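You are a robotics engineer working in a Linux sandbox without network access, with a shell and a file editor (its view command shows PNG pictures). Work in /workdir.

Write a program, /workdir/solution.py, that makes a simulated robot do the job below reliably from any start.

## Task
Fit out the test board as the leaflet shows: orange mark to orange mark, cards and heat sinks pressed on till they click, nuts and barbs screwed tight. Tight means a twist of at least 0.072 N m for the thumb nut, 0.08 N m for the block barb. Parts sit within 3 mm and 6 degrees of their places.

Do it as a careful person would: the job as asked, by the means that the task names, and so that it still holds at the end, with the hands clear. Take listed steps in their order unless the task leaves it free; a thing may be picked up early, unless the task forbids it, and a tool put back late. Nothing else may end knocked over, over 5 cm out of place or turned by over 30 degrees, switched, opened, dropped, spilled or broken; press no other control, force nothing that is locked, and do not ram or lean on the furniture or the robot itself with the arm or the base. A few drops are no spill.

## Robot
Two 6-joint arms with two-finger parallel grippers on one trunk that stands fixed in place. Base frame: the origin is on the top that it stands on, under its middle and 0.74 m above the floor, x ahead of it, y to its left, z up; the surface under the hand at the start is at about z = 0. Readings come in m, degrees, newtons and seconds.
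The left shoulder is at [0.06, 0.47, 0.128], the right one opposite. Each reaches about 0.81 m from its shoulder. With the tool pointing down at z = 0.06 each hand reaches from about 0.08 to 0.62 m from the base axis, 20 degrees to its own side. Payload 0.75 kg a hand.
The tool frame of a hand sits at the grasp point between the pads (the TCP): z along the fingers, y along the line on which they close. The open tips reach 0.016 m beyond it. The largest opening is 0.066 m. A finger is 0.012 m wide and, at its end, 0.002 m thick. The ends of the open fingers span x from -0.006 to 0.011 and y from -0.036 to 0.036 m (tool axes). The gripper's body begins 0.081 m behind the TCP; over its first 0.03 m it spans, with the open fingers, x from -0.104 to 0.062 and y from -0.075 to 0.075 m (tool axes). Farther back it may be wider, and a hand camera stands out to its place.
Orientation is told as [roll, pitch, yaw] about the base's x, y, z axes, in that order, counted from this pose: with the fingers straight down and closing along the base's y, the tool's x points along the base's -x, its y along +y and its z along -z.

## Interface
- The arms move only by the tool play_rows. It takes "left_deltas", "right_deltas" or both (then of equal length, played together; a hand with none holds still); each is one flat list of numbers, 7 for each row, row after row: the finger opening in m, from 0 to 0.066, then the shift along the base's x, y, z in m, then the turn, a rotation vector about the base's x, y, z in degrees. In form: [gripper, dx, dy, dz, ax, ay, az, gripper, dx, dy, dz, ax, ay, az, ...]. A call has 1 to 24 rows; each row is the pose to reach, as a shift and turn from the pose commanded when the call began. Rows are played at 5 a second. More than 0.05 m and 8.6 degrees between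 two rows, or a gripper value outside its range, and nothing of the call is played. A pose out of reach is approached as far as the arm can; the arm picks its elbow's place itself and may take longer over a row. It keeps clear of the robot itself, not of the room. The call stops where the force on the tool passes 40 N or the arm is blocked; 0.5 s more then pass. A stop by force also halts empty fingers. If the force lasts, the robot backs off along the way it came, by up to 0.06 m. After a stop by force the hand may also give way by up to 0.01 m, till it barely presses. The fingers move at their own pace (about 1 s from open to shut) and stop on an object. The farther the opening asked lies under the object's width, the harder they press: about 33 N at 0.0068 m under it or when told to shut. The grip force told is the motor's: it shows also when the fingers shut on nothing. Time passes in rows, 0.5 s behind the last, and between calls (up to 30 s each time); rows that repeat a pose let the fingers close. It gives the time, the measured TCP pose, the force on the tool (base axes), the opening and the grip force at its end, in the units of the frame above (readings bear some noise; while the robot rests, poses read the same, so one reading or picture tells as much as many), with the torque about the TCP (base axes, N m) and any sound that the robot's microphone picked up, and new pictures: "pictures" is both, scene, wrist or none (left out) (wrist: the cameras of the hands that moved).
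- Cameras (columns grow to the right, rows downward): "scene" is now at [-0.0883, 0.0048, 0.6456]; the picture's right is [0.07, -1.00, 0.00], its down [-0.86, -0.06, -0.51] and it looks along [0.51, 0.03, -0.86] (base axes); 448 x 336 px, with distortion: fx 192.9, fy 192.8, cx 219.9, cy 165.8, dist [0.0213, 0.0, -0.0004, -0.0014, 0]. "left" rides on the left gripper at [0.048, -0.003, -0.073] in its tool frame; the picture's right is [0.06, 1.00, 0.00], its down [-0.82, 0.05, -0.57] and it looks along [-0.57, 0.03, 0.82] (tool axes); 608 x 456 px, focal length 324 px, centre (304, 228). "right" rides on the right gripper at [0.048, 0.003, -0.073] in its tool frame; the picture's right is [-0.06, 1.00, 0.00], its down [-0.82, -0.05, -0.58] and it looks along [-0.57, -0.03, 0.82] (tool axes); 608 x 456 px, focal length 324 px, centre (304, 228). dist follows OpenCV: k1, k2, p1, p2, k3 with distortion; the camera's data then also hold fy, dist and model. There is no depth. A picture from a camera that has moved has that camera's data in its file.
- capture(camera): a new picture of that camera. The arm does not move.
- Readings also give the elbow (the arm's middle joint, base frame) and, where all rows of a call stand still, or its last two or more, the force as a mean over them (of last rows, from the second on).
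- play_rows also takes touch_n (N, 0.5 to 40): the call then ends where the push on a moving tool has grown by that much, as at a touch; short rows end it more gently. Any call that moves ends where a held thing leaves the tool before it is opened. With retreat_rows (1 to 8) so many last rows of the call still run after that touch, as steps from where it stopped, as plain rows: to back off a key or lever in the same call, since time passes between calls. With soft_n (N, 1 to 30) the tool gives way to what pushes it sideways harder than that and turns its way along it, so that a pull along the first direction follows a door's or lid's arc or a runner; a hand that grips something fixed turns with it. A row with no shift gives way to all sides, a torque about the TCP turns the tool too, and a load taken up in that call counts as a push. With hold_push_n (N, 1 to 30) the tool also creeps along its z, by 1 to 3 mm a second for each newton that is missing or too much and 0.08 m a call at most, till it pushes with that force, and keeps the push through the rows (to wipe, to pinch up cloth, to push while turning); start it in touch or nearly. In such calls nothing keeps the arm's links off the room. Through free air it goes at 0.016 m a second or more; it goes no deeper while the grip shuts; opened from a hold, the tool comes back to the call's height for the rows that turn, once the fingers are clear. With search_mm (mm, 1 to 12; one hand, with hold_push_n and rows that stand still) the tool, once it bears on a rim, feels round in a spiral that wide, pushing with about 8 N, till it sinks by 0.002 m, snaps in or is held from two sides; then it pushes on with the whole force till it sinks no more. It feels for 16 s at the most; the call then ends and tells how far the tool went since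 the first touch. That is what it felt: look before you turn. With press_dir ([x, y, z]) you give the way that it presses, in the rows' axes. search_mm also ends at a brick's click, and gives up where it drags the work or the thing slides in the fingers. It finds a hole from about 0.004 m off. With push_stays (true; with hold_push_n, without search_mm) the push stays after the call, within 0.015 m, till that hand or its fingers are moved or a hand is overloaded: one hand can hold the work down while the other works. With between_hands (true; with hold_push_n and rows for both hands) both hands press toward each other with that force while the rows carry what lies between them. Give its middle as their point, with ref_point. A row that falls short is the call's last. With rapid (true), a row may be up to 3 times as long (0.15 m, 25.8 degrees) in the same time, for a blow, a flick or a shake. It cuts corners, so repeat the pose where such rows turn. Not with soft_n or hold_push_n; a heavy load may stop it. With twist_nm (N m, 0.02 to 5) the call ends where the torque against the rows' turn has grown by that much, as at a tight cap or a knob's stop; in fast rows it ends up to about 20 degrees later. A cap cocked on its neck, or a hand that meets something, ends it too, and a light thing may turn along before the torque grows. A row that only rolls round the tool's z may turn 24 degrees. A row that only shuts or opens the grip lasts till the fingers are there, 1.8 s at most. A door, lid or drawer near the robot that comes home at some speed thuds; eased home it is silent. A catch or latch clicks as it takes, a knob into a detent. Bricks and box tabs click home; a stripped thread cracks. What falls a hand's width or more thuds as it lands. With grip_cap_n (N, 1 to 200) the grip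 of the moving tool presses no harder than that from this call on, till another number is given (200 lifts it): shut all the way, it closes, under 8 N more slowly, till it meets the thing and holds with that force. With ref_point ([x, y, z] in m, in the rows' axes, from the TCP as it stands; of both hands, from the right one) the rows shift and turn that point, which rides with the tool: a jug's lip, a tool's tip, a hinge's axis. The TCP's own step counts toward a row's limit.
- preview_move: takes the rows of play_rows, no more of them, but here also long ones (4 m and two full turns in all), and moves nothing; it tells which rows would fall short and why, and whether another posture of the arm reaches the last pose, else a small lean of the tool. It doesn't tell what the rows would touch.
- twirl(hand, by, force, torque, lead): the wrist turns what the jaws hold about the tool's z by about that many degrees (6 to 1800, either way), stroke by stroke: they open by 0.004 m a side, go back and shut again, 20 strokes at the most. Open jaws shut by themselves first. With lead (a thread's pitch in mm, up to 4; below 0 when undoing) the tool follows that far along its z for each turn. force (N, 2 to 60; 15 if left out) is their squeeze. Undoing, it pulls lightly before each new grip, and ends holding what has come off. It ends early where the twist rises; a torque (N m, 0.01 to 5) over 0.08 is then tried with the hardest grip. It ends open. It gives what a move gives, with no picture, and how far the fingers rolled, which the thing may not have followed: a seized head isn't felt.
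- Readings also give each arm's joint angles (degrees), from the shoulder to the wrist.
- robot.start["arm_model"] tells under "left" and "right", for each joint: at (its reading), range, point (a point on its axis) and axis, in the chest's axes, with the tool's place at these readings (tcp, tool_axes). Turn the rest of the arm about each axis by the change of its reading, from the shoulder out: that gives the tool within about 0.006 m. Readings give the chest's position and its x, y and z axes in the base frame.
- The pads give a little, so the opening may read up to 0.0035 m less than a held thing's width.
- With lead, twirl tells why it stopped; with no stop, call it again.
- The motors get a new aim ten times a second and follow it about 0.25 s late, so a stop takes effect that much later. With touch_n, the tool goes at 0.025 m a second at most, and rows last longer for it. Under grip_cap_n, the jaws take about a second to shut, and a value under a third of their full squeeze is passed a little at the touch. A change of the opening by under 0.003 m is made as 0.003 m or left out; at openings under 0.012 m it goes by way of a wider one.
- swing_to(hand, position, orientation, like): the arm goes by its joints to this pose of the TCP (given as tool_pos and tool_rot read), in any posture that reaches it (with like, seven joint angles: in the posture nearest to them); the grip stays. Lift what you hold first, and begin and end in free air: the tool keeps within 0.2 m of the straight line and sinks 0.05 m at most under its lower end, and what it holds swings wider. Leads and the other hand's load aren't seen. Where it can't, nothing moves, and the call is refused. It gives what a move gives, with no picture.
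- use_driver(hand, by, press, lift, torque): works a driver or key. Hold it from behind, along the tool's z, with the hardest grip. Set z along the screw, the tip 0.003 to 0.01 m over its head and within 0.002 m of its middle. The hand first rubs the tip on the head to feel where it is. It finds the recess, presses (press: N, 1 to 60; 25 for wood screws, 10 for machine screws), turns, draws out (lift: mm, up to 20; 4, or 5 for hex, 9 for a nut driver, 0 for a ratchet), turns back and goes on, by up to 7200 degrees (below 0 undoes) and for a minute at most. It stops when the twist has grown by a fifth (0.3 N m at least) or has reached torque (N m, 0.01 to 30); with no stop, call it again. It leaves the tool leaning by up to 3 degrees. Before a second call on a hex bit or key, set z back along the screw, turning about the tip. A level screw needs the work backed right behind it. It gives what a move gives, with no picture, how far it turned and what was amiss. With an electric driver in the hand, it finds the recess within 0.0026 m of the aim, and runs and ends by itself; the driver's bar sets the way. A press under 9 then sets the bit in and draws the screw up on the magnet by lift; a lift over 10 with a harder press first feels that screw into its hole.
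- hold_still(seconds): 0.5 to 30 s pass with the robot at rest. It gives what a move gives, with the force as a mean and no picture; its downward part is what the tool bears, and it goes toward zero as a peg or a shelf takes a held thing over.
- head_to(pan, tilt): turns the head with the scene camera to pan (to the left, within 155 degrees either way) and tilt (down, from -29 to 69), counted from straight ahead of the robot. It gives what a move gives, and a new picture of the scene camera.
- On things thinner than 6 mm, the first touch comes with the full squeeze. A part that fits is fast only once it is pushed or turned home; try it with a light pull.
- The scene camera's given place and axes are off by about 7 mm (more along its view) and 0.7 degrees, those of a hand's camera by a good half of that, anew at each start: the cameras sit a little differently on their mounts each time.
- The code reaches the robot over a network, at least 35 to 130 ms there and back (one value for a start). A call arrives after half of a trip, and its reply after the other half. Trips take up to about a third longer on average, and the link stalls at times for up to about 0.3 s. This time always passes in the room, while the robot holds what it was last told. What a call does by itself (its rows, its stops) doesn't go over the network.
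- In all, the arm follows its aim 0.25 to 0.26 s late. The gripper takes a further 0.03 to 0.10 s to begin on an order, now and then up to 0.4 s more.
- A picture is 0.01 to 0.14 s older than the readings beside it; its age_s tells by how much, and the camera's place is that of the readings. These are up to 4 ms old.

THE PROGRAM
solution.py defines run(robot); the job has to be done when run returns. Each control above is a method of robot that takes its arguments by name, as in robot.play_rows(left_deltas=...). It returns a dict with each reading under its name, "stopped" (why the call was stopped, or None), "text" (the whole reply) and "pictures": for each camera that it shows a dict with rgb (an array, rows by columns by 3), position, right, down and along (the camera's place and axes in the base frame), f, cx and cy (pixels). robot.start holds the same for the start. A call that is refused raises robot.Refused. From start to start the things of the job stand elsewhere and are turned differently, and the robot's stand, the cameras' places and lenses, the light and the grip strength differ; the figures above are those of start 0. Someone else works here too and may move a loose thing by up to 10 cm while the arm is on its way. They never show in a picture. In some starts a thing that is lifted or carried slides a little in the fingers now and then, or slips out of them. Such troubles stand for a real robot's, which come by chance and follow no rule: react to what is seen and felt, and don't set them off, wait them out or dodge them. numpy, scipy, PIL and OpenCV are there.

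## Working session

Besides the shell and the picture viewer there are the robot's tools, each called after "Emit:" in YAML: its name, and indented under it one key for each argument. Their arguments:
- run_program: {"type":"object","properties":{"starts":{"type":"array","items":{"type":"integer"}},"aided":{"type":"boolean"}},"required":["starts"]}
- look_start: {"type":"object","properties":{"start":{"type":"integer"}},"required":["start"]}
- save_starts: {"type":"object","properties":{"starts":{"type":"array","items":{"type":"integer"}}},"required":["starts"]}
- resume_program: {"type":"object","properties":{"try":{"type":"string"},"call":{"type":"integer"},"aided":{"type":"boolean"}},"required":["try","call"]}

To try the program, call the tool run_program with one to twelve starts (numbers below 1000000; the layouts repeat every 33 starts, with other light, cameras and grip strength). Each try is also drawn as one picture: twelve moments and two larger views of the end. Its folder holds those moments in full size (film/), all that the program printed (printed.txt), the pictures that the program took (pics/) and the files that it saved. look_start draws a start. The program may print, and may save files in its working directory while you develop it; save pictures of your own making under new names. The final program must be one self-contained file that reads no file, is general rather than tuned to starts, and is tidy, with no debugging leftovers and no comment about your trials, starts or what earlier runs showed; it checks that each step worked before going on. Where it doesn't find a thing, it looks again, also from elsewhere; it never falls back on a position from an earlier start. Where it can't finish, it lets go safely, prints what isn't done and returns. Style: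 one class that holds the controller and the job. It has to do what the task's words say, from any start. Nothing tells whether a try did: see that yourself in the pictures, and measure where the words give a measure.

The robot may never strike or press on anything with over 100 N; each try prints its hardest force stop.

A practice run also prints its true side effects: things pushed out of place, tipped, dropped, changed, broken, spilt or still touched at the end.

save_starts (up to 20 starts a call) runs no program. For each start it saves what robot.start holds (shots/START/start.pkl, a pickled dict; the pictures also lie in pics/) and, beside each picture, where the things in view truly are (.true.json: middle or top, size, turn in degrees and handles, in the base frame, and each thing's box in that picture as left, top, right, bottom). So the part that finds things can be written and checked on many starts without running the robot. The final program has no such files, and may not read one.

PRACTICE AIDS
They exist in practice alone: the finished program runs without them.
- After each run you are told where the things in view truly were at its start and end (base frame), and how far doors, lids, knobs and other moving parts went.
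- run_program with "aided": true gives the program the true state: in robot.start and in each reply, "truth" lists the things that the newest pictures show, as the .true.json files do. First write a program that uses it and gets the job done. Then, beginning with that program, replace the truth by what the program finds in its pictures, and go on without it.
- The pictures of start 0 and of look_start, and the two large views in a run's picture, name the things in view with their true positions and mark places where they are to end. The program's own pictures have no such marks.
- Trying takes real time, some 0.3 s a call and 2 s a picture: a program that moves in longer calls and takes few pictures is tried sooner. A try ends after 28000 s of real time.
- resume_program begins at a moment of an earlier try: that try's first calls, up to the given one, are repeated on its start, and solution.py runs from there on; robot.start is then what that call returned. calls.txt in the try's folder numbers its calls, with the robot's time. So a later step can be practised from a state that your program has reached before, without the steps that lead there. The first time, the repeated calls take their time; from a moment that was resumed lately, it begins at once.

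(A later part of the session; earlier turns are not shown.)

View /workdir/v/a.png

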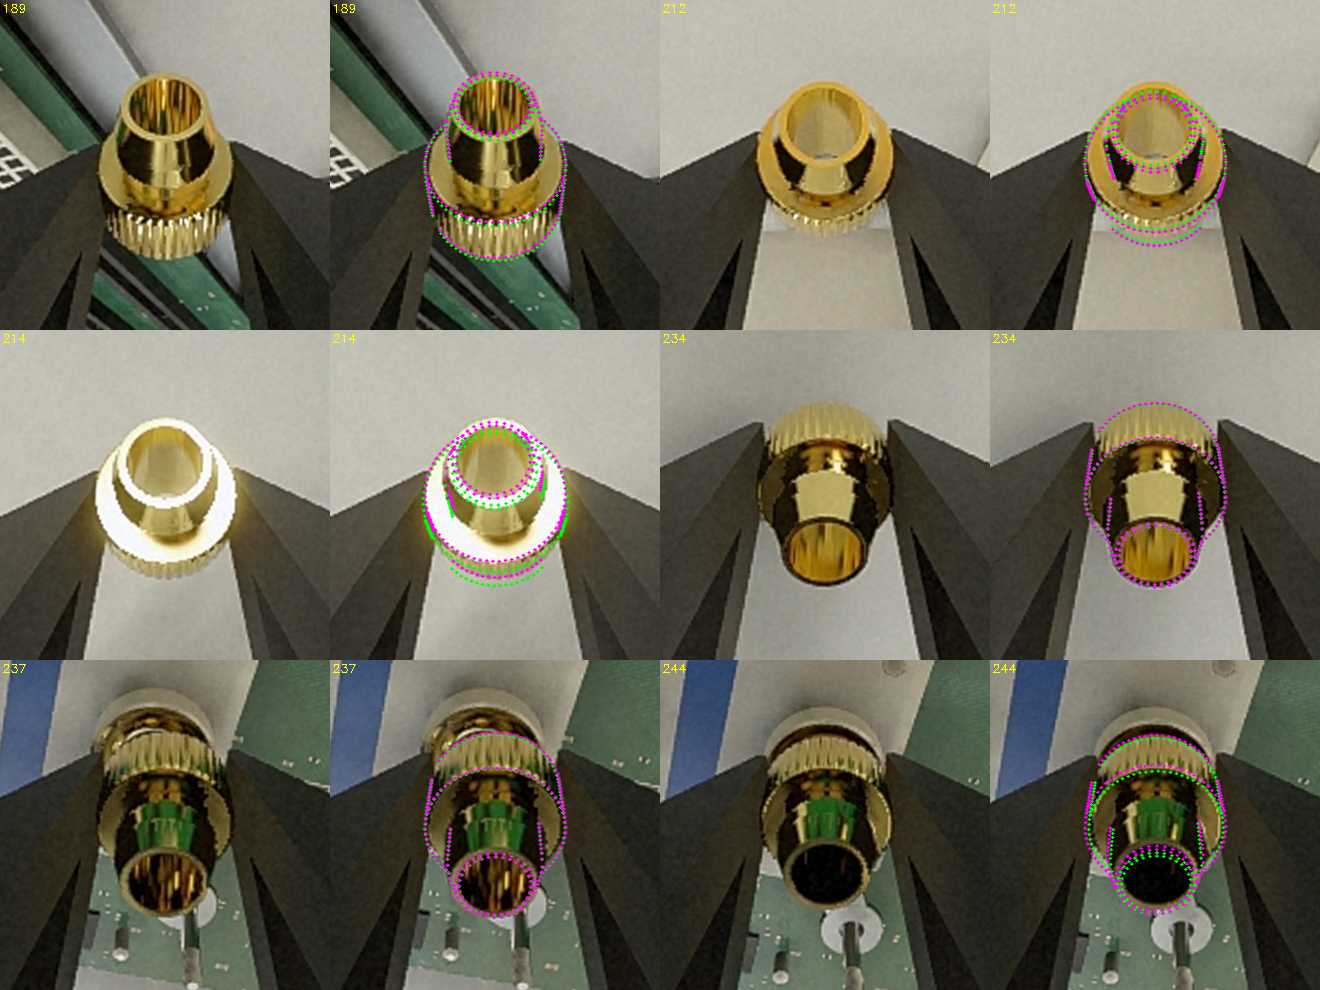

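```bash
cd /workdir && ls src dev && wc -l src/*.py && cat src/10_geometry.py src/15_solids.py src/20_pads.py
```

```text
dev:
__pycache__
bmap1.py
bmap2.py
bmap3.py
bmap4.py
bmap5.py
build.py
cal1.py
cal2.py
d1.py
d2.py
d3.py
d4.py
d5.py
d6.py
d7.py
e1.py
e2.py
e3.py
e4.py
e5.py
e6.py
e7.py
e8.py
e9.py
ex.py
fit_block_barb.pkl
fit_graphics_card.pkl
fit_long_heat_sink.pkl
fit_mounting_spring.pkl
fit_narrow_heat_sink.pkl
fit_processor.pkl
fit_square_heat_sink.pkl
fit_thumb_nut.pkl
fit_water_block.pkl
g1.py
job.py
kin.py
lag1.py
lag10.py
lag11.py
lag2.py
lag3.py
lag4.py
lag5.py
lag6.py
lag7.py
lag8.py
lag9.py
lg.sh
lib0.py
m1.py
m10.py
m11.py
m12.py
m13.py
m14.py
m15.py
m2.py
m3.py
m4.py
m5.py
m6.py
m7.py
m8.py
m9.py
mv.py
p1.py
places.pkl
pm.py
sheet.py
st1.py
t1.py
t2.py
tools.py
x_base.py
x_fit1.py
x_ins.py

src:
10_geometry.py
15_solids.py
20_pads.py
22_room.py
24_parts.py
30_camera.py
35_fit.py
40_search.py
60_robot.py
70_find.py
75_plan.py
80_handle.py
85_fit.py
   241 src/10_geometry.py
   110 src/15_solids.py
    33 src/20_pads.py
   134 src/22_room.py
   163 src/24_parts.py
   112 src/30_camera.py
    95 src/35_fit.py
   235 src/40_search.py
   423 src/60_robot.py
   187 src/70_find.py
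    98 src/75_plan.py
   156 src/80_handle.py
   227 src/85_fit.py
  2214 total
"""Fits out the test board with two arms.

Lengths are in mm and angles in radians unless a name says otherwise. The world frame has the
board's axes (x away from the robot, y to its left, z up) and its origin on the table top, under
the middle of the processor socket. A frame is a 4 x 4 matrix.
"""
import itertools
from types import SimpleNamespace as Record

import cv2
import numpy as np
from scipy.spatial import ConvexHull, cKDTree
from scipy.spatial.transform import Rotation

cv2.setNumThreads(1)

# ------------------------------------------------------------------------------------ geometry

X, Y, Z = np.eye(3)
DEG = np.pi / 180


def unit(v):
    v = np.asarray(v, float)
    return v / np.maximum(np.linalg.norm(v, axis=-1, keepdims=True), 1e-12)


def length(v):
    return np.linalg.norm(v, axis=-1)


def frame(p=(0, 0, 0), axes=np.eye(3)):
    """The frame(s) with origin p and the given axes as columns."""
    p, axes = np.asarray(p, float), np.asarray(axes, float)
    T = np.zeros(np.broadcast_shapes(p.shape[:-1], axes.shape[:-2]) + (4, 4))
    T[..., :3, :3], T[..., :3, 3], T[..., 3, 3] = axes, p, 1
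    return T


def turn(vector):
    """The frame(s) turned by a rotation vector."""
    v = np.asarray(vector, float)
    return frame(axes=Rotation.from_rotvec(v.reshape(-1, 3)).as_matrix().reshape(v.shape + (3,)))


def about(axis, angle):
    return turn(np.multiply.outer(angle, axis))


def turn_of(T):
    return Rotation.from_matrix(T[..., :3, :3]).as_rotvec()


def invert(T):
    axes = np.swapaxes(T[..., :3, :3], -1, -2)
    return frame(-(axes @ T[..., :3, 3:])[..., 0], axes)


def carry(T, points):
    """Points (n x 3) taken through one frame or many."""
    return points @ np.swapaxes(T[..., :3, :3], -1, -2) + T[..., None, :3, 3]


def nudged(T, step):
    """T shifted by step[:3] and turned about its own origin by step[3:], in the outer axes."""
    return frame(T[..., :3, 3] + step[..., :3], turn(step[..., 3:])[..., :3, :3] @ T[..., :3, :3])


def gap(goal, T):
    """The step that nudges T onto goal."""
    return np.concatenate([goal[..., :3, 3] - T[..., :3, 3], turn_of(goal @ invert(T))], -1)


def raised(T, height):
    return frame(height * Z) @ T


def backed(T, distance):
    return T @ frame(-distance * Z)


def facing(z, y, p=(0, 0, 0)):
    """The frame(s) at p with the given z axis, and a y axis as near to y as can be."""
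    z = unit(z)
    x = unit(np.cross(y, z))
    z = np.broadcast_to(z, x.shape)
    return frame(p, np.stack([x, np.cross(z, x), z], -1))


def grid(*axes):
    return np.stack(np.meshgrid(*axes, indexing='ij'), -1).reshape(-1, len(axes)).astype(float)


# ------------------------------------------------------------------------------------ the arms

UPPER_ARM, ELBOW_SET, FOREARM, HAND = np.hypot(59.55, 300), np.arctan2(59.55, 300), 300.0, 199.7
SHOULDERS = {'left': (59.9, 470, 128), 'right': (59.9, -470, 128)}
MOUNTS = {'left': frame((47.7, -2.85, -72.1)) @ turn(np.radians((-28.07, -26.43, 83.64))),
          'right': frame((47.7, 2.85, -73.6)) @ turn(np.radians((-26.86, -28.51, 90.21)))}
DOWN = frame(axes=np.diag([-1.0, 1.0, -1.0]))
JOINT_AXES = np.array([Z, Y, Y, Z, Y, Z])
LINKS = np.array([0 * Z, 0 * Z, (59.55, 0, 300), FOREARM * Z, 0 * Z, HAND * Z])
JOINT_RANGE = {'left': np.radians([(-75, -95, 19, -110, 14, -168), (62, 68, 160, 110, 122, 168)]),
               'right': np.radians([(-62, -95, 19, -110, 14, -168), (75, 68, 160, 110, 122, 168)])}
SAG, FRICTION = np.radians([0, 1.43, 0.55, 0.45, 0.2, 0]), np.radians([0.15, 0.22, 0.17, 0.1, 0.14, 0.12])
JITTER = np.radians([0.1, 0.14, 0.2, 0.14, 0.18, 0.19])
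STIFFNESS = np.array([200, 550, 550, 110, 250, 50]) * 1000.0  # N mm for a radian
# What is unknown about an arm: joint offsets, sag of four joints, shoulder frame, hand length, camera mount.
ARM_SPREAD = np.r_[[3 * DEG] * 6, [0.3 * DEG] * 4, 25, 25, 2, 0.3 * DEG, 0.3 * DEG, 0.1 * DEG,
                   1, [3] * 3, [0.7 * DEG] * 3]


def link_frames(q):
    """The frames behind the six joints, from the shoulder; the last is the tool's."""
    steps = turn(np.asarray(q)[..., None] * JOINT_AXES)
    steps[..., :3, 3] = LINKS
    for j in range(1, 6):
        steps[..., j, :, :] = steps[..., j - 1, :, :] @ steps[..., j, :, :]
    return steps


def forward(q):
    return link_frames(q)[..., 5, :, :]


def shoulder_and_elbow(radius, height):
    cosine = (radius ** 2 + height ** 2 - UPPER_ARM ** 2 - FOREARM ** 2) / (2 * UPPER_ARM * FOREARM)
    bend = np.arccos(np.clip(cosine, -1, 1))
    lift = np.arctan2(FOREARM * np.sin(bend), UPPER_ARM + FOREARM * np.cos(bend))
    return np.arctan2(radius, height) - lift - ELBOW_SET, bend + ELBOW_SET


def inverse(T):
    """Joint angles for tool frames; out of reach, the elbow comes out stretched beyond its range."""
    x, y, z = np.moveaxis(T[..., :3, 3] - HAND * T[..., :3, 2], -1, 0)
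    waist = np.arctan2(y, x)
    shoulder, elbow = shoulder_and_elbow(np.hypot(x, y), z)
    M = about(Y, -shoulder - elbow) @ about(Z, -waist) @ T
    return np.stack([waist, shoulder, elbow, np.arctan2(M[..., 1, 2], M[..., 0, 2]),
                     np.arccos(np.clip(M[..., 2, 2], -1, 1)), np.arctan2(M[..., 2, 1], -M[..., 2, 0])], -1)


def to_cylinder(q):
    """Coordinates in which a straight way keeps the hand's height and lean and the joints' ranges."""
    upper, fore = q[1] + ELBOW_SET, q[1] + q[2]
    return np.array([q[0], UPPER_ARM * np.sin(upper) + FOREARM * np.sin(fore),
                     UPPER_ARM * np.cos(upper) + FOREARM * np.cos(fore), q[3], fore + q[4], q[5]])


def from_cylinder(c):
    shoulder, elbow = shoulder_and_elbow(c[..., 1], c[..., 2])
    return np.stack([c[..., 0], shoulder, elbow, c[..., 3], c[..., 4] - shoulder - elbow, c[..., 5]], -1)


def jacobian(q, point=None):
    """How a point that rides on the tool shifts and turns with each joint (6 x 6)."""
    links = link_frames(q)
    axes = np.einsum('jab,jb->ja', links[:, :3, :3], JOINT_AXES)
    point = links[5, :3, 3] if point is None else point
    return np.hstack([np.cross(axes, point - links[:, :3, 3]), axes]).T


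def weight_moments(q):
    """The arm's weight on the shoulder, elbow, forearm roll and wrist pitch, each about 1 at most."""
    upper, fore = np.sin(q[..., 1] + ELBOW_SET), np.sin(q[..., 1] + q[..., 2])
    level = np.cos(q[..., 1] + q[..., 2])
    pitch = fore * np.cos(q[..., 3]) * np.cos(q[..., 4]) + level * np.sin(q[..., 4])
    return np.stack([0.6 * upper + 0.4 * fore, fore, -fore * np.sin(q[..., 3]) * np.sin(q[..., 4]), pitch], -1)


def dead_band(q):
    """How far the joints' aims may lie from their readings without moving them: the middle and half the width."""
    sag = SAG * np.r_[0, weight_moments(q), 0]
    return -sag, FRICTION + 0.53 * np.abs(sag)


def joint_errors(arm, q):
    errors = np.zeros_like(q) + arm.errors[:6]
    errors[..., 1:5] += arm.errors[6:10] * weight_moments(q)
    return errors


def shoulder_frame(arm):
    return nudged(arm.shoulder, arm.errors[10:16])


def mount_frame(arm):
    return nudged(MOUNTS[arm.name], arm.errors[17:23])


def true_tool(arm, q):
    """Where the tool truly is in the world when the joints read q."""
    return true_links(arm, q)[2]


def true_links(arm, q):
    """The frames of the upper arm, the forearm and the tool."""
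    links = shoulder_frame(arm) @ link_frames(q + joint_errors(arm, q))
    return links[..., 1, :, :], links[..., 2, :, :], backed(links[..., 5, :, :], -arm.errors[16])


def joints_for(arm, T):
    """What the joints read when the tool is truly at T."""
    q = inverse(invert(shoulder_frame(arm)) @ backed(T, arm.errors[16]))
    return q - joint_errors(arm, q - arm.errors[:6])


def within_range(arm, q, margin=0.0):
    low, high = JOINT_RANGE[arm.name]
    return ((q > low + margin) & (q < high - margin)).all(-1)


def camera_model(arm, q):
    """The hand camera's true frame, and its derivative by the arm's unknown errors (6 x 23)."""
    base, true_q = shoulder_frame(arm), q + joint_errors(arm, q)
    tool = true_tool(arm, q)
    camera = tool @ mount_frame(arm)
    joints = np.kron(np.eye(2), base[:3, :3]) @ jacobian(true_q, (invert(base) @ camera)[:3, 3])
    stand = np.eye(6)
    stand[:3, 3:] = np.cross(np.eye(3), camera[:3, 3] - base[:3, 3]).T
    return camera, np.hstack([joints, joints[:, 1:5] * weight_moments(q), stand,
                              np.r_[tool[:3, 2], 0, 0, 0][:, None], np.kron(np.eye(2), tool[:3, :3])])


def refit_arm(arm):
    """Fits the arm's errors to all its sightings of the board and of its own fingers."""
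    for _ in range(3):
        normal, right = np.diag(ARM_SPREAD ** -2.0), -arm.errors / ARM_SPREAD ** 2
        for q, seen, weight in arm.sightings:
            if q is None:
                miss, slope = gap(seen, mount_frame(arm)), np.eye(23)[17:]
            else:
                camera, slope = camera_model(arm, q)
                miss = gap(seen, camera)
            trust = 1 / np.sqrt(1 + miss @ weight @ miss / 20)
            normal += trust * slope.T @ weight @ slope
            right += trust * slope.T @ weight @ miss
        step = np.linalg.solve(normal, right)
        arm.errors, arm.doubt = arm.errors + step, np.linalg.inv(normal)
        if np.abs(step / ARM_SPREAD).max() < 0.01:
            break


# ------------------------------------------------------------------------------------ solids

COLOURS = (None, 'grey', 'dark', 'blue', 'green', 'gold', 'orange', 'red')


def solid(corners, colour=None, seen=True):
    """A convex solid. The cameras look for its edges only if it is seen."""
    return Record(corners=np.asarray(corners, float), colour=colour, seen=seen, normal=None)


def span(size):
    return (-size / 2, size / 2) if np.isscalar(size) else size


def box(x, y, z, colour=None, seen=True):
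    """Each side is a range, or a length about zero."""
    return solid(grid(span(x), span(y), span(z)), colour, seen)


def circle(diameter, z, at=(0, 0)):
    angles = np.linspace(0, 2 * np.pi, 12 if diameter < 8 else 16 if diameter < 15 else 24, endpoint=False)
    radius = diameter / (1 + np.cos(angles[1] / 2))
    return np.c_[at[0] + radius * np.cos(angles), at[1] + radius * np.sin(angles), np.full(len(angles), z)]


def drum(diameter, z, at=(0, 0), colour=None, seen=True):
    return solid(np.vstack([circle(diameter, z[0], at), circle(diameter, z[1], at)]), colour, seen)


def mark(corners, normal, colour=None):
    """A flat outline on a surface: a print, or the mouth of a hole."""
    return Record(corners=np.asarray(corners, float), colour=colour, seen=True, normal=np.asarray(normal, float))


def patch(x, y, z, normal=Z, colour=None):
    (x0, x1), (y0, y1) = span(x), span(y)
    return mark([(x0, y0, z), (x1, y0, z), (x1, y1, z), (x0, y1, z)], normal, colour)


def ring(diameter, hole, z, at=(0, 0), colour=None):
    return [drum(diameter, z, at, colour), mark(circle(hole, z[1], at), Z), mark(circle(hole, z[0], at), -Z)]


def rounded_box(x, y, z, radius, colour=None):
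    middles = grid(span(x - 2 * radius), span(y - 2 * radius))
    return solid(np.vstack([circle(2 * radius, height, at) for at in middles for height in z]), colour)


def placed(T, pieces):
    return [Record(corners=carry(T, piece.corners), colour=piece.colour, seen=piece.seen,
                   normal=None if piece.normal is None else T[:3, :3] @ piece.normal) for piece in pieces]


def hull_of(piece):
    """The planes, the edges (two ends, two normals) and the triangles (corners, normal) of a piece."""
    corners = piece.corners
    if piece.normal is not None:
        sides = [(a, b, piece.normal, piece.normal) for a, b in zip(corners, np.roll(corners, 1, 0))]
        return np.zeros((0, 4)), sides, [(a, b, corners.mean(0), normal) for a, b, normal, _ in sides]
    hull = ConvexHull(corners)
    normals, edges = hull.equations[:, :3], []
    for i, (triangle, neighbours) in enumerate(zip(hull.simplices, hull.neighbors)):
        edges += [(*corners[np.delete(triangle, k)], normals[i], normals[j])
                  for k, j in enumerate(neighbours) if j > i and normals[i] @ normals[j] < 0.9999]
    faces = [(*corners[triangle], normal) for triangle, normal in zip(hull.simplices, normals)]
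    return np.unique(hull.equations.round(5), axis=0), edges, faces


def build(pieces, step=2.0):
    """A model: its solids' planes, points along its edges, and points on its faces with their colours."""
    planes, edges, skin, random = [], [], [], np.random.default_rng(0)
    for piece in pieces:
        own, sides, faces = hull_of(piece)
        planes += [own] if len(own) else []
        for a, b, left, right in sides if piece.seen else ():
            count = max(1, round(length(b - a) / step))
            rounded = piece.normal is None and left @ right > 0.8
            edges += [np.r_[a + (b - a) * (k + 0.5) / count, unit(b - a), left, right, rounded, length(b - a) / count]
                      for k in range(count)]
        for a, b, c, normal in faces:
            share = random.dirichlet((1, 1, 1), int(length(np.cross(b - a, c - a)) / 2 / step ** 2 + random.random()))
            skin += [np.r_[point, normal, COLOURS.index(piece.colour)] for point in share @ [a, b, c]]
    model = Record(pieces=pieces, planes=np.vstack(planes), firsts=np.cumsum([0] + [len(own) for own in planes])[:-1],
                   corners=np.vstack([piece.corners for piece in pieces if piece.normal is None]))
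    edges, skin = np.reshape(edges, (-1, 14)), np.reshape(skin, (-1, 7))
    left, right = 0.2 * edges[:, 6:9], 0.2 * edges[:, 9:12]
    sharp = length(left - right)[:, None] > 0.2
    model.edges = edges[np.all([distance_to(model, edges[:, :3] + beside) > 0 for beside in (
        left + right, left + right - 2 * sharp * right, left + right - 2 * sharp * left)], 0)]
    model.skin = skin[distance_to(model, skin[:, :3] + 0.2 * skin[:, 3:6]) > 0]
    return model


def distance_to(model, points):
    """About how far the points lie outside the model; below zero, inside."""
    heights = points @ model.planes[:, :3].T + model.planes[:, 3]
    return np.maximum.reduceat(heights, model.firsts, axis=-1).min(-1)


def hidden_by(model, eye, points):
    """Which points the model hides from the eye (all in the model's frame)."""
    at_eye = model.planes[:, :3] @ eye + model.planes[:, 3] + 0.1
    at_point = points @ model.planes[:, :3].T + model.planes[:, 3] + 0.1
    crossing = at_eye / np.where(np.abs(at_eye - at_point) < 1e-9, -1e-9, at_eye - at_point)
    entering = at_eye > at_point + 1e-9
    enter = np.maximum.reduceat(np.where(entering, crossing, 0), model.firsts, axis=1)
    leave = np.minimum.reduceat(np.where(entering, 1, crossing), model.firsts, axis=1)
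    return (enter < leave).any(1)


# ------------------------------------------------------------------------------------ the board and the room

BOARD_TOP = 14.8
# x, y of the solder pads in the board's print; the cameras find their place by them.
PADS = np.array("""
-78.6 -101.8 -79.5 -98.4 -79.5 -95.9 -76.0 -26.3 -79.7 7.6 -77.5 16.5 -78.3 55.8 -76.0 63.7 -76.6 66.1 -73.6 -88.6
-72.1 -72.4 -72.1 -69.6 -73.3 -57.1 -65.2 -45.5 -65.2 -39.6 -66.2 -32.2 -72.8 63.9 -71.0 68.1 -59.7 -96.0 -62.7 -89.5
-58.6 -73.0 -55.9 -73.0 -64.2 -61.8 -55.4 -56.1 -63.0 -26.7 -56.5 -22.5 -59.5 -15.4 -56.3 8.4 -52.0 -90.7 -46.2 -60.2
-51.4 -45.4 -48.8 -40.7 -46.4 -17.8 -51.8 31.3 -48.3 33.9 -51.2 66.9 -41.4 -116.6 -37.4 -110.1 -38.9 -92.4 -43.2 -92.4
-42.8 -58.4 -36.2 -39.6 -42.7 -34.7 -43.0 -28.9 -35.7 -28.9 -35.6 -21.4 -40.4 -20.5 -37.4 -14.7 -42.7 4.0 -42.1 23.3
-41.8 28.9 -36.7 39.3 -36.9 64.0 -43.3 67.0 -37.3 89.5 -32.2 -69.1 -29.6 -69.1 -28.3 -55.2 -25.7 -55.2 -31.2 -45.1
-30.9 -39.6 -30.8 -5.5 -28.5 -2.9 -31.3 -2.9 -26.7 1.0 -28.0 16.5 -26.9 48.2 -29.3 66.4 -19.6 -117.4 -22.2 -117.4
-18.7 -66.4 -20.9 -59.5 -18.0 -43.6 -17.6 -38.7 -15.6 31.6 -19.9 50.5 -21.8 52.4 -24.4 52.5 -19.5 66.0 -12.5 -71.9
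-14.5 -65.5 -14.6 -59.2 -8.4 -59.1 -10.8 -54.3 -7.7 -41.7 -9.4 -40.0 -10.5 -23.4 -9.7 25.8 -10.9 31.4 -9.8 54.5 -11.5
59.0 -14.5 63.4 -12.8 69.7 -3.8 -109.7 -3.6 -94.3 -1.3 -90.5 -3.7 -73.1 -0.6 -69.2 1.3 -33.5 4.0 -33.5 2.7 -29.8 -4.9
35.0 3.6 44.0 2.6 91.1 -3.0 91.1 5.7 -117.2 5.7 -69.4 13.2 -30.4 14.6 -23.9 8.5 -23.4 6.4 23.5 14.2 36.5 9.8 41.0 7.0
51.1 7.0 53.6 24.5 -59.7 24.2 -48.9 17.9 -34.8 23.8 -24.3 23.7 49.0 19.8 50.0 19.8 52.7 18.9 59.7 21.6 59.7 32.4 -97.1
26.7 -68.5 28.0 -35.9 34.1 -34.4 26.4 -24.3 34.5 17.7 33.1 35.1 31.0 41.3 34.4 63.6 31.5 69.6 31.4 72.3 38.6 -119.5
36.8 -34.4 40.9 -8.7 38.8 -3.1 38.7 -0.4 42.6 0.6 42.9 24.6 41.5 29.4 41.5 32.1 36.3 36.1 39.7 40.7 36.2 41.4 40.7
43.7 41.5 89.5 51.3 -117.8 53.2 -89.8 53.2 -87.1 47.3 -86.9 54.6 -72.7 48.0 -66.1 50.7 -66.1 48.7 13.2 49.0 31.3 46.4
31.3 51.0 35.5 53.9 64.4 50.1 89.1 57.2 -88.6 64.0 -70.2 59.5 -61.7 64.4 -61.6 56.9 -48.7 63.7 -31.0 56.1 -30.8 55.6
-26.0 55.8 -23.4 63.6 -23.2 59.8 1.9 64.4 4.2 63.9 33.4 63.9 36.0 57.8 65.0 57.7 69.4 62.2 73.5 64.8 97.2 69.5 -58.1
70.1 -45.9 67.4 -45.9 72.6 -34.9 72.6 -32.4 70.3 63.5 68.6 92.8 82.2 -98.1 81.4 -65.6 79.4 -31.2 80.2 32.4 80.2 35.0
78.9 62.6 76.6 92.8 89.0 -102.9 86.6 -31.4 89.4 -25.6 94.7 -24.8 93.2 -0.6 88.9 4.5 89.0 6.9 85.7 9.8 101.9 -79.3
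102.0 -76.4 98.4 -25.5 95.8 -0.6 98.9 1.5 104.2 8.6 95.5 86.3 98.0 89.6 98.0 92.1 113.1 -100.8 111.6 -86.9 114.3 -61.6
112.6 -31.5 112.6 -28.8 108.2 -27.8 110.3 -22.1 107.6 -22.1 110.0 8.6 110.0 14.4 106.0 69.1 112.3 71.3 112.4 77.1
110.4 104.7 121.2 -65.5 121.5 -25.3 116.8 -4.3 119.2 9.7 116.6 9.8 121.1 13.8 119.6 24.0 115.7 30.3 119.9 31.3 115.7
33.0 122.3 41.3 116.7 41.6 118.7 57.8 118.8 60.5 118.1 71.3 118.1 77.1 126.3 -94.2 129.7 -88.9 133.5 -70.7 128.2 -62.2
133.0 -56.5 130.8 -53.7 131.8 -43.3 125.6 22.8 125.4 30.3 127.1 37.2 132.7 64.3 125.6 72.6 131.2 73.9 129.6 86.1 132.3
86.1 125.5 105.2 136.0 -101.7 142.4 -82.5 137.8 77.5 141.8 84.0 143.4 91.3 139.0 107.7
""".split(), float).reshape(-1, 2)
```

```bash
cd /workdir && cat src/22_room.py src/24_parts.py
```

```text
STUDS, MEMORY_ROWS = grid((44, -44), (40, -40)), (78, -78, 102, -102)
POSTS = [(92, 85), (92, 5), (92, -27), (92, -69), (-68, 29), (-68, -29)]
RACK_ROWS = (187, 219, 251, 283)


def slot(half):
    """A card slot along x, with a tower at each end."""
    return [box(2 * half, 8.4, (14, 21.7)), box((-half, 9 - half), 8.4, (14, 29.7)),
            box((half - 9, half), 8.4, (14, 29.7))]


def trough(outer, inner, floor, top):
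    """A block with a groove; outer and inner are each a range in x and one in y."""
    (x0, x1), (y0, y1), (a0, a1), (b0, b1) = *outer, *inner
    return [box(*outer, (0, floor), seen=False), box((x0, a0), (y0, y1), (0, top)), box((a1, x1), (y0, y1), (0, top)),
            box((x0, x1), (y0, b0), (0, top)), box((x0, x1), (b1, y1), (0, top))]


BOARD = build([
    box((-92, 156), 268, (0, 5)), box((-82, 146), 244, (5, BOARD_TOP)), box(51.4, 44, (14, 17.8)),
    box((82, 102), (12, 78), (14, 16.5)), box((77, 107), (-63, -33), (14, 16.5)), box((-74, -62), 44, (14, 16.5)),
    box((82, 122), (107, 118), (14, 27)), box((82, 136), (-119, -106), (14, 29)),
    *[drum(4, (14, 23.5), at) for at in POSTS], *[drum(8, (14, 26.8), at) for at in STUDS],
    *[drum(4, (14, 53.7), at) for at in STUDS], *placed(frame((134, 10, 0)) @ about(Z, np.pi / 2), slot(48.8)),
    *[piece for y in MEMORY_ROWS for piece in placed(frame(y * Y), slot(73))]], 3)
PCB = build(BOARD.pieces[1:], 200)
STORES = build([
    *[piece for y in RACK_ROWS for piece in trough(((-88, 72), (y - 16, y + 16)), ((-76, 60), (y - 4, y + 4)), 4, 18)],
    *trough(((105, 149), (172, 348)), ((116, 134), (184, 336)), 4, 28),
    box((-85, 59), (-348, -172), (0, 4)), box((-73, -49), (-221, -195), (0, 14)),
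    *[drum(3.4, (0, 10), at) for at in grid((-13, 27), (-197, -239, -281, -323))],
    *[piece for y in (-272, -318) for piece in ring(22, 14.2, (0, 10), (-58, y))]], 3)
RACK = build([box((-88, 72), (171, 299), (0, 18)), box((105, 149), (172, 348), (0, 28))], 200)
ROOM = build([box((-460, 440), (630, 640), (0, 3000)), box((432, 440), (-760, 640), (0, 3000)),
              box((-88, 160), (-760, -450), (0, 22)), box((-75, 145), (-760, -470), (0, 105)),
              box((215, 440), (-760, -580), (0, 280))], 200)
MAST = build([drum(96, (0, 50)), drum(80, (0, 110)), drum(60, (0, 900))], 200)
ARM_FOOT = build([drum(212, (-128, -116)), drum(136, (-128, -40)), box((-195, 0), 115, (-128, -55))], 200)
LEAFLET = build([solid(np.vstack([grid((-96, 96), (-210, 210), [0]), grid([52.5], (-210, 210), [265])]), seen=False),
                 mark([(-96.3, -210, 0), (-96.3, 210, 0), (52.2, 210, 265), (52.2, -210, 265)], (-0.87, 0, 0.49), 'grey')], 6)
# The leaflet may stand anywhere in here until it has been seen.
LEAFLET_ROOM = build([solid(np.vstack([grid((205, 440), (-275, 310), [0]), grid((355, 440), (-275, 310), [275])]))], 200)
TABLE = np.array([(-360, -440), (415, 595)])
MAP_CORNER, MAP_SHAPE = np.array([-460, -760]), (900, 1400)
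MARGINS = (0.8, 3, 7, 14, 24)

# ------------------------------------------------------------------------------------ the hands

TIP, PAD_MIDDLE = 16.0, 3.2


def finger(side):
    """One finger with its inner face at y = 0. The marks are the lines of its outline that the camera sees."""
    body = np.array([(-1.7, 0, TIP), (8.2, 0, TIP), (-1.7, 1.8, TIP), (8.2, 1.8, TIP), (15.3, 13, -15), (-10, 13, -15),
                     (-22, 0, -57), (26, 0, -57), (-22, 26, -57), (26, 26, -57), *grid((-22, 26), (0, 26), [-74])])
    lines = np.array([(body[3], body[4]), (body[1], body[0]), (body[0], (-13.3, 2.8, -30))])
    flip, toward = np.array([1, side, 1]), unit((48, 0, -73))
    return build([solid(body * flip, seen=False)], 2), build(
        [box(1, 1, (-300, -299), seen=False), *[mark(line * flip, toward) for line in lines]], 2)


def outline_points(model, spacing):
    """Points all over a model, about that far apart."""
    dense = build([solid(piece.corners) for piece in model.pieces if piece.normal is None], spacing / 2)
    points = np.vstack([dense.edges[:, :3], dense.skin[:, :3]])
    return np.vstack([model.corners, points[np.unique(np.floor(points / spacing), axis=0, return_index=True)[1]]])


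FINGERS, FINGER_LINES = ({side: finger(side)[k] for side in (-1, 1)} for k in (0, 1))
PALM = build([box(44, 152, (-99, -73)), box((-104, 25), 50, (-137, -96)), box((20, 66), 44, (-112, -66)),
              box(64, 64, (-225, -130))], 200)
UPPER = build([box(44, 56, (110, 270)), box((-25, 85), 96, (255, 325))], 200)
FORE = build([box(50, 96, (-25, 90)), box(56, 64, (90, 325))], 200)
FINGER_POINTS = np.vstack([points[(points[:, 2] <= high) & (points[:, 2] > low)] for points, high, low in (
    (outline_points(FINGERS[1], 3.5), TIP, 6), (outline_points(FINGERS[1], 8), 6, -25),
    (outline_points(FINGERS[1], 16), -25, -80))])
PALM_POINTS, UPPER_POINTS, FORE_POINTS = outline_points(PALM, 26), outline_points(UPPER, 70), outline_points(FORE, 70)
HAND_MARKS = np.array([(0, 0, TIP), (0, 75, -75), (0, -75, -75)])


def hand_points(opening):
    """Points on the hand, and for each the least margin (a place in MARGINS) that it keeps."""
    one = FINGER_POINTS + opening / 2 * Y
    points = np.vstack([one, one * (1, -1, 1), PALM_POINTS])
    return points, (points[:, 2] < 6).astype(int) + (points[:, 2] < -40)


def hand_bodies(tool, opening):
    return [(FINGERS[side], tool @ frame(side * opening / 2 * Y)) for side in (-1, 1)] + [(PALM, tool)]


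def touching(points, margin, bodies):
    """Which points come nearer to one of the bodies (a model and its frame) than the margin."""
    hit, margin = np.zeros(points.shape[:-1], bool), np.broadcast_to(margin, points.shape[:-1])
    for model, T in bodies:
        corners = carry(T, model.corners)
        near = ((points > corners.min(0) - MARGINS[-1]) & (points < corners.max(0) + MARGINS[-1])).all(-1)
        if near.any():
            hit[near] |= distance_to(model, carry(invert(T), points[near])) < margin[near]
    return hit


def heap(heights, model, T):
    """Raises a height map (1 mm cells, heights in 0.1 mm) to the top of a model."""
    normals = model.planes[:, :3] @ T[:3, :3].T
    planes = np.float32(np.c_[normals, model.planes[:, 3] - normals @ T[:3, 3] - 0.2])
    solids = [piece for piece in model.pieces if piece.normal is None]
    for piece, own in zip(solids, np.split(planes, model.firsts[1:])):
        corners = carry(T, piece.corners)[:, :2] - MAP_CORNER
        low, high = np.clip([corners.min(0), corners.max(0) + 2], 0, MAP_SHAPE).astype(int)
        x, y = (np.arange(low[k], high[k], dtype=np.float32) + MAP_CORNER[k] for k in (0, 1))
        top, bottom = np.full((2, len(x), len(y)), [[[3000]], [[-1000]]], np.float32)
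        for a, b, c, d in own:
            level = -(a * x[:, None] + b * y + d) / (c if abs(c) > 1e-5 else 1e-5)
            top, bottom = (np.minimum(top, level), bottom) if c > -1e-5 else (top, np.maximum(bottom, level))
        window = heights[low[0]:high[0], low[1]:high[1]]
        window[:] = np.maximum(window, np.where(top >= bottom, 10 * top - 2, 0))


def cell_of(points):
    i = np.clip(points[..., 0] + np.float32(0.5 - MAP_CORNER[0]), 0, MAP_SHAPE[0] - 1).astype(np.int32)
    j = np.clip(points[..., 1] + np.float32(0.5 - MAP_CORNER[1]), 0, MAP_SHAPE[1] - 1).astype(np.int32)
    return i * MAP_SHAPE[1] + j


def height_at(heights, points):
    return heights.take(cell_of(points)) / 10


def with_margins(heights):
    """The height map grown by each of the margins."""
    sizes = [2 * round(0.85 * margin) + 1 for margin in MARGINS]
    return np.stack([cv2.dilate(heights, np.ones((size, size), np.uint8)) + np.int16(10 * margin)
                     for size, margin in zip(sizes, MARGINS)])


# ------------------------------------------------------------------------------------ the parts

UPRIGHT, UPSIDE_DOWN = np.eye(4), about(Y, np.pi)
ON_SIDE, ON_OTHER_SIDE = about(Y, np.pi / 2), about(Y, -np.pi / 2)
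LEANS = (30, 38, 45, 52, 60, 90)


def jaws(spot, across, width, depth, leans=(0,), inward=-Z, fits=0, cost=0.0, off=PAD_MIDDLE):
    """Grasps that close across a spot of a part, with the tips reaching that deep beyond it.

    The hand comes from inward, leaning about the closing line by each of the leans (degrees), to either side
    and with its camera on either side. A grasp that leans by no more than fits serves for fitting the part."""
    return [Record(tool=facing(about(unit(across), lean * DEG)[:3, :3] @ inward, flip * np.asarray(across), spot)
                   @ frame((-off, 0, depth - TIP)), width=width, fits=abs(lean) <= fits, cost=cost + abs(lean) / 90)
            for lean in {sign * lean for lean in leans for sign in (1, -1)} for flip in (1, -1)]


def spun(grasps):
    """The grasps at each twelfth of a half turn about a round part's axis."""
    return [Record(**{**vars(grasp), 'tool': about(Z, k * np.pi / 12) @ grasp.tool})
            for grasp in grasps for k in range(12)]


def kind(name, pieces, grasps, seats, rests, way, entry, lodged=0.0, folds=2, leans=(), homes=(), squeeze=200, **traits):
    """A kind of part, described as it sits on the board with its foot at the origin; its frame lies at its middle.

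    entry, lodged: how high over its seat it is at the first touch, and when it waits to be pressed or screwed home.
    folds: how often it looks alike in a turn about z (0: round). homes: its places in a rack."""
    corners = np.vstack([piece.corners for piece in pieces])
    middle = frame((corners.min(0) + corners.max(0)) / 2)
    model = build(placed(invert(middle), pieces), float(np.clip(length(np.ptp(corners, axis=0)) / 40, 1, 3)))
    grasps = [grasp for grasp in grasps if not touching(
        carry(invert(middle) @ grasp.tool, hand_points(grasp.width + 2)[0]), -0.3, [(model, UPRIGHT)]).any()]
    columns = {key: np.array([getattr(grasp, key) for grasp in grasps]) for key in ('tool', 'width', 'fits', 'cost')}
    bulk = frame(model.skin[:, :3].mean(0))
    return Record(name=name, model=model, seats=frame(np.array(seats, float)) @ middle, rests=np.array(rests), way=way,
                  entry=entry, lodged=lodged, folds=folds, leans=leans, squeeze=squeeze, foot=-middle[:3, 3],
                  half=model.corners.max(0), radius=length(model.corners).max(), outline=outline_points(model, 9),
                  twins=bulk @ turn(np.pi * np.eye(3)) @ invert(bulk),
                  homes=(frame(np.reshape(homes, (-1, 1, 3))) @ about(Z, [0, np.pi])).reshape(-1, 4, 4),
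                  grasps=invert(middle) @ columns.pop('tool'), **columns, **traits)


def heat_sink(name, width, long, height, fins, colour, seat):
    ears = [piece for y in (-1, 1) for piece in ring(11, 4.6, (0, 2.7), (0, y * (long / 2 + 5)), colour)]
    pieces = [box(width, long, (0, 2.8), colour), *ears, *[
        box((x - 0.75, x + 0.75), long, (2, height), colour) for x in np.linspace(-1, 1, fins) * (width - 1.5) / 2]]
    grasps = jaws((0, 0, height / 2), X, width, height / 2 - 3, (0, 15, 30), fits=30)
    grasps += jaws((0, 0, height / 2), X, width, 4, (45, 135, 180), fits=-1, cost=1)
    if long < 60:
        grasps += jaws((0, 0, height / 2 + 2), Y, long, 3.5, (0, *LEANS), fits=-1, cost=0.5)
    grasps += [grasp for x in (-1, 1) for grasp in jaws((0, 0, height / 2), Z, height, 4, (0, 30), x * X, -1, 2)]
    return kind(name, pieces, grasps, [seat], [UPRIGHT, ON_SIDE, UPSIDE_DOWN], 'press', 7, 1.7)


def processor():
    pieces = [box(45, 37.5, (0, 1.1), 'green'), box(38.5, 32.2, (0.5, 4.1), 'grey'),
              mark([(-18.5, 15.4, 4.1), (-5.8, 15.4, 4.1), (-18.5, 2.7, 4.1)], Z, 'orange')]
    grasps = jaws((0, 0, 4.1), Y, 32.2, 2.1) + jaws((0, 0, 4.1), X, 38.5, 2.1, cost=0.1)
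    return kind('processor', pieces, grasps, [(0, 0, 17.8)], [UPRIGHT, UPSIDE_DOWN], 'lay', 2, folds=1, squeeze=20,
                leans=turn(14 * DEG * np.array([X, -X, Y, -Y])))


def water_block():
    pieces = [rounded_box(52.2, 70.4, (5, 20), 3, 'grey'), box(52, 70, (0, 5.1), 'orange'),
              patch(42, 8, 20.9, colour='blue')]
    for y in (-22, 22):
        pieces += ring(20.7, 11.4, (19, 27.6), (0, y))[:2]
    for x, y in STUDS:
        pieces += ring(14, 5.1, (4.9, 7.5), (x, y), 'grey')
        pieces += placed(about(Z, np.arctan2(y, x)), [box((20, 54), 9.2, (4.9, 7.5), 'grey')])
    grasps = jaws((0, 0, 13), X, 52.2, 7, (0, 15, 30), fits=30) + jaws((0, 0, 10), X, 52.2, 4, (180,), cost=1)
    return kind('water block', pieces, grasps, [(0, 0, 21.9)], [UPRIGHT, UPSIDE_DOWN], 'lay', 26.8)


def round_grasps(width, height, depth, fits):
    """Along the axis, centred for twirling, and aslant or crosswise for standing the part up."""
    return spun(jaws((0, 0, height), Y, width, depth, (0,), off=0)
                + jaws((0, 0, height), Y, width, 3.5, (20, *LEANS, 135, 180), fits=fits, cost=0.5))


def spring():
    pieces = [*ring(12, 5, (16.8, 18), colour='grey')[:2], *ring(12, 5, (0, 1.2), colour='grey')[::2],
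              drum(10.3, (0.5, 17.5), colour='grey')]
    return kind('mounting spring', pieces, round_grasps(12, 9, 5, 20), [(x, y, 29.4) for x, y in STUDS],
                [UPRIGHT, ON_SIDE], 'lay', 24.2, folds=0)


def thumb_nut():
    pieces = [*ring(17.6, 4.8, (5, 16), colour='grey')[:2], *ring(11.6, 4.8, (0, 5.1), colour='grey')[::2]]
    return kind('thumb nut', pieces, round_grasps(17.6, 10.5, 7.5, 0), [(x, y, 46.7) for x, y in STUDS],
                [UPRIGHT, ON_SIDE, UPSIDE_DOWN], 'screw', 7, 4.1, folds=0, pitch=0.7, torque=0.072)


def barb():
    pieces = [drum(12.6, (0, 5.5), colour='gold'), drum(20, (4.7, 15.8), colour='gold'),
              solid(np.vstack([circle(12.6, 15), circle(12.6, 24.5), circle(10.2, 29)]), 'gold'),
              mark(circle(9.2, 29), Z), mark(circle(9.6, 0), -Z)]
    return kind('block barb', pieces, round_grasps(20, 10.2, 3.5, 0), [(0, y, 46) for y in (22, -22)],
                [UPRIGHT, ON_SIDE], 'screw', 3.5, 3, folds=0, pitch=1.3, torque=0.08)


def memory_stick():
    pieces = [box((-46, 63), 6.6, (7, 36), 'grey'), box((-63, -46.1), 6.8, (7, 36), 'orange'),
              box(133.4, 1.3, (0, 31), 'dark'), *[patch((x - 0.8, x + 0.8), 6.6, 36) for x in np.linspace(-36, 53, 10)]]
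    grasps = [grasp for x in (0, -20, 20) for grasp in jaws((x, 0, 28), Y, 6.8, 7, (0, 15, 30), fits=30, cost=abs(x) / 15)]
    grasps += [grasp for x in (-52, 52) for grasp in jaws((x, 0, 27), Y, 6.8, 6, (0, 25, 50, 90), fits=-1, cost=0.5)]
    grasps += [grasp for x in (-40, 0, 40) for y in (-1, 1) for grasp in jaws((x, 0, 18), Z, 36, 2, (0,), y * Y, -1, 1)]
    return kind('memory stick', pieces, grasps, [(0, y, 16.8) for y in MEMORY_ROWS],
                [about(X, np.pi / 2), about(X, -np.pi / 2)], 'press', 13, 4.2, folds=1,
                homes=[(-8, y, 22) for y in RACK_ROWS])


def graphics_card():
    face = frame((0, 0, 39.3), np.array([Y, -Z, -X]).T)
    fans = [mark(circle(size, 15.7, (y, 0)), Z, colour) for y in (-34, 34) for size, colour in ((42, 'dark'), (14, None))]
    pieces = [box(1.6, 150, (13.9, 64), 'dark'), box(1.6, 85, (7.9, 14.4), 'dark'), box(1.6, 85, (0, 8), 'gold'),
              *placed(face, [rounded_box(141.6, 49.2, (0.7, 15.7), 2, 'red'), *fans])]
    grasps = [grasp for y in (0, -20, 20)
              for grasp in jaws((-7.45, y, 54), X, 16.5, 9, (0, 15, 30), fits=30, cost=abs(y) / 15)]
    grasps += [grasp for y in (-55, 55) for grasp in jaws((-7.45, y, 50), X, 16.5, 9, (0, 45, 90), fits=-1, cost=1)]
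    grasps += [grasp for y in (-53, 53) for x in (-1, 1)
               for grasp in jaws((-7.45, y, 39), Z, 50, 6, (0, 20), x * X, -1, 1)]
    return kind('graphics card', pieces, grasps, [(134, 10, 16)], [ON_OTHER_SIDE, ON_SIDE], 'press', 13.7, 3, folds=1,
                homes=[(125, 260, 36)], leans=about(Y, np.radians([-60, -30, 0, 30, 60, -120, 120])))


# In the leaflet's order.
KINDS = [processor(), heat_sink('long heat sink', 22, 70, 13, 6, 'grey', (92, 45, 16.5)),
         heat_sink('square heat sink', 32, 32, 15, 9, 'gold', (92, -48, 16.5)),
         heat_sink('narrow heat sink', 14, 48, 20, 4, 'blue', (-68, 0, 16.5)),
         water_block(), spring(), thumb_nut(), barb(), memory_stick(), graphics_card()]
SPRING = KINDS[5]
SMALL_KINDS = [kind for kind in KINDS if not kind.folds]
LARGE_KINDS = [KINDS[k] for k in (9, 4, 8, 3, 2, 1, 0)]


def rivals_of(kind):
    """The kinds that may be taken for this one from afar."""
    return [kind] if kind.folds else SMALL_KINDS


def at_home(kind, poses):
    """At which of the poses the part stands in a groove of its rack."""
    return (length(poses[:, None, :3, 3] - kind.homes[:, :3, 3]) < 6).any(1) & (poses[:, 2, 2] > 0.985)


def spins_of(kind):
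    """The turns about its z axis that leave a part as it was."""
    count = kind.folds or 24
    return about(Z, np.arange(count) * 2 * np.pi / count)


def levelled(kind, pose):
    """The pose, with a round part's y axis level; and that set straight on its nearest rest."""
    if not kind.folds:
        pose = facing(pose[:3, 2], np.cross(Z, pose[:3, 2]) + 0.3 * Y * (abs(pose[2, 2]) > 0.98), pose[:3, 3])
        pose = pose @ about(Z, np.pi * (pose[2, 0] > 0.5))
    ups = np.vstack([kind.rests[:, 2, :3], -kind.rests[:, 2, :3], Z]) @ pose[:3, :3].T
    up = ups[np.argmax(ups[:, 2])]
    return pose, nudged(pose, np.r_[0, 0, 0, unit(np.cross(up, Z)) * np.arccos(min(up[2], 1))])
```

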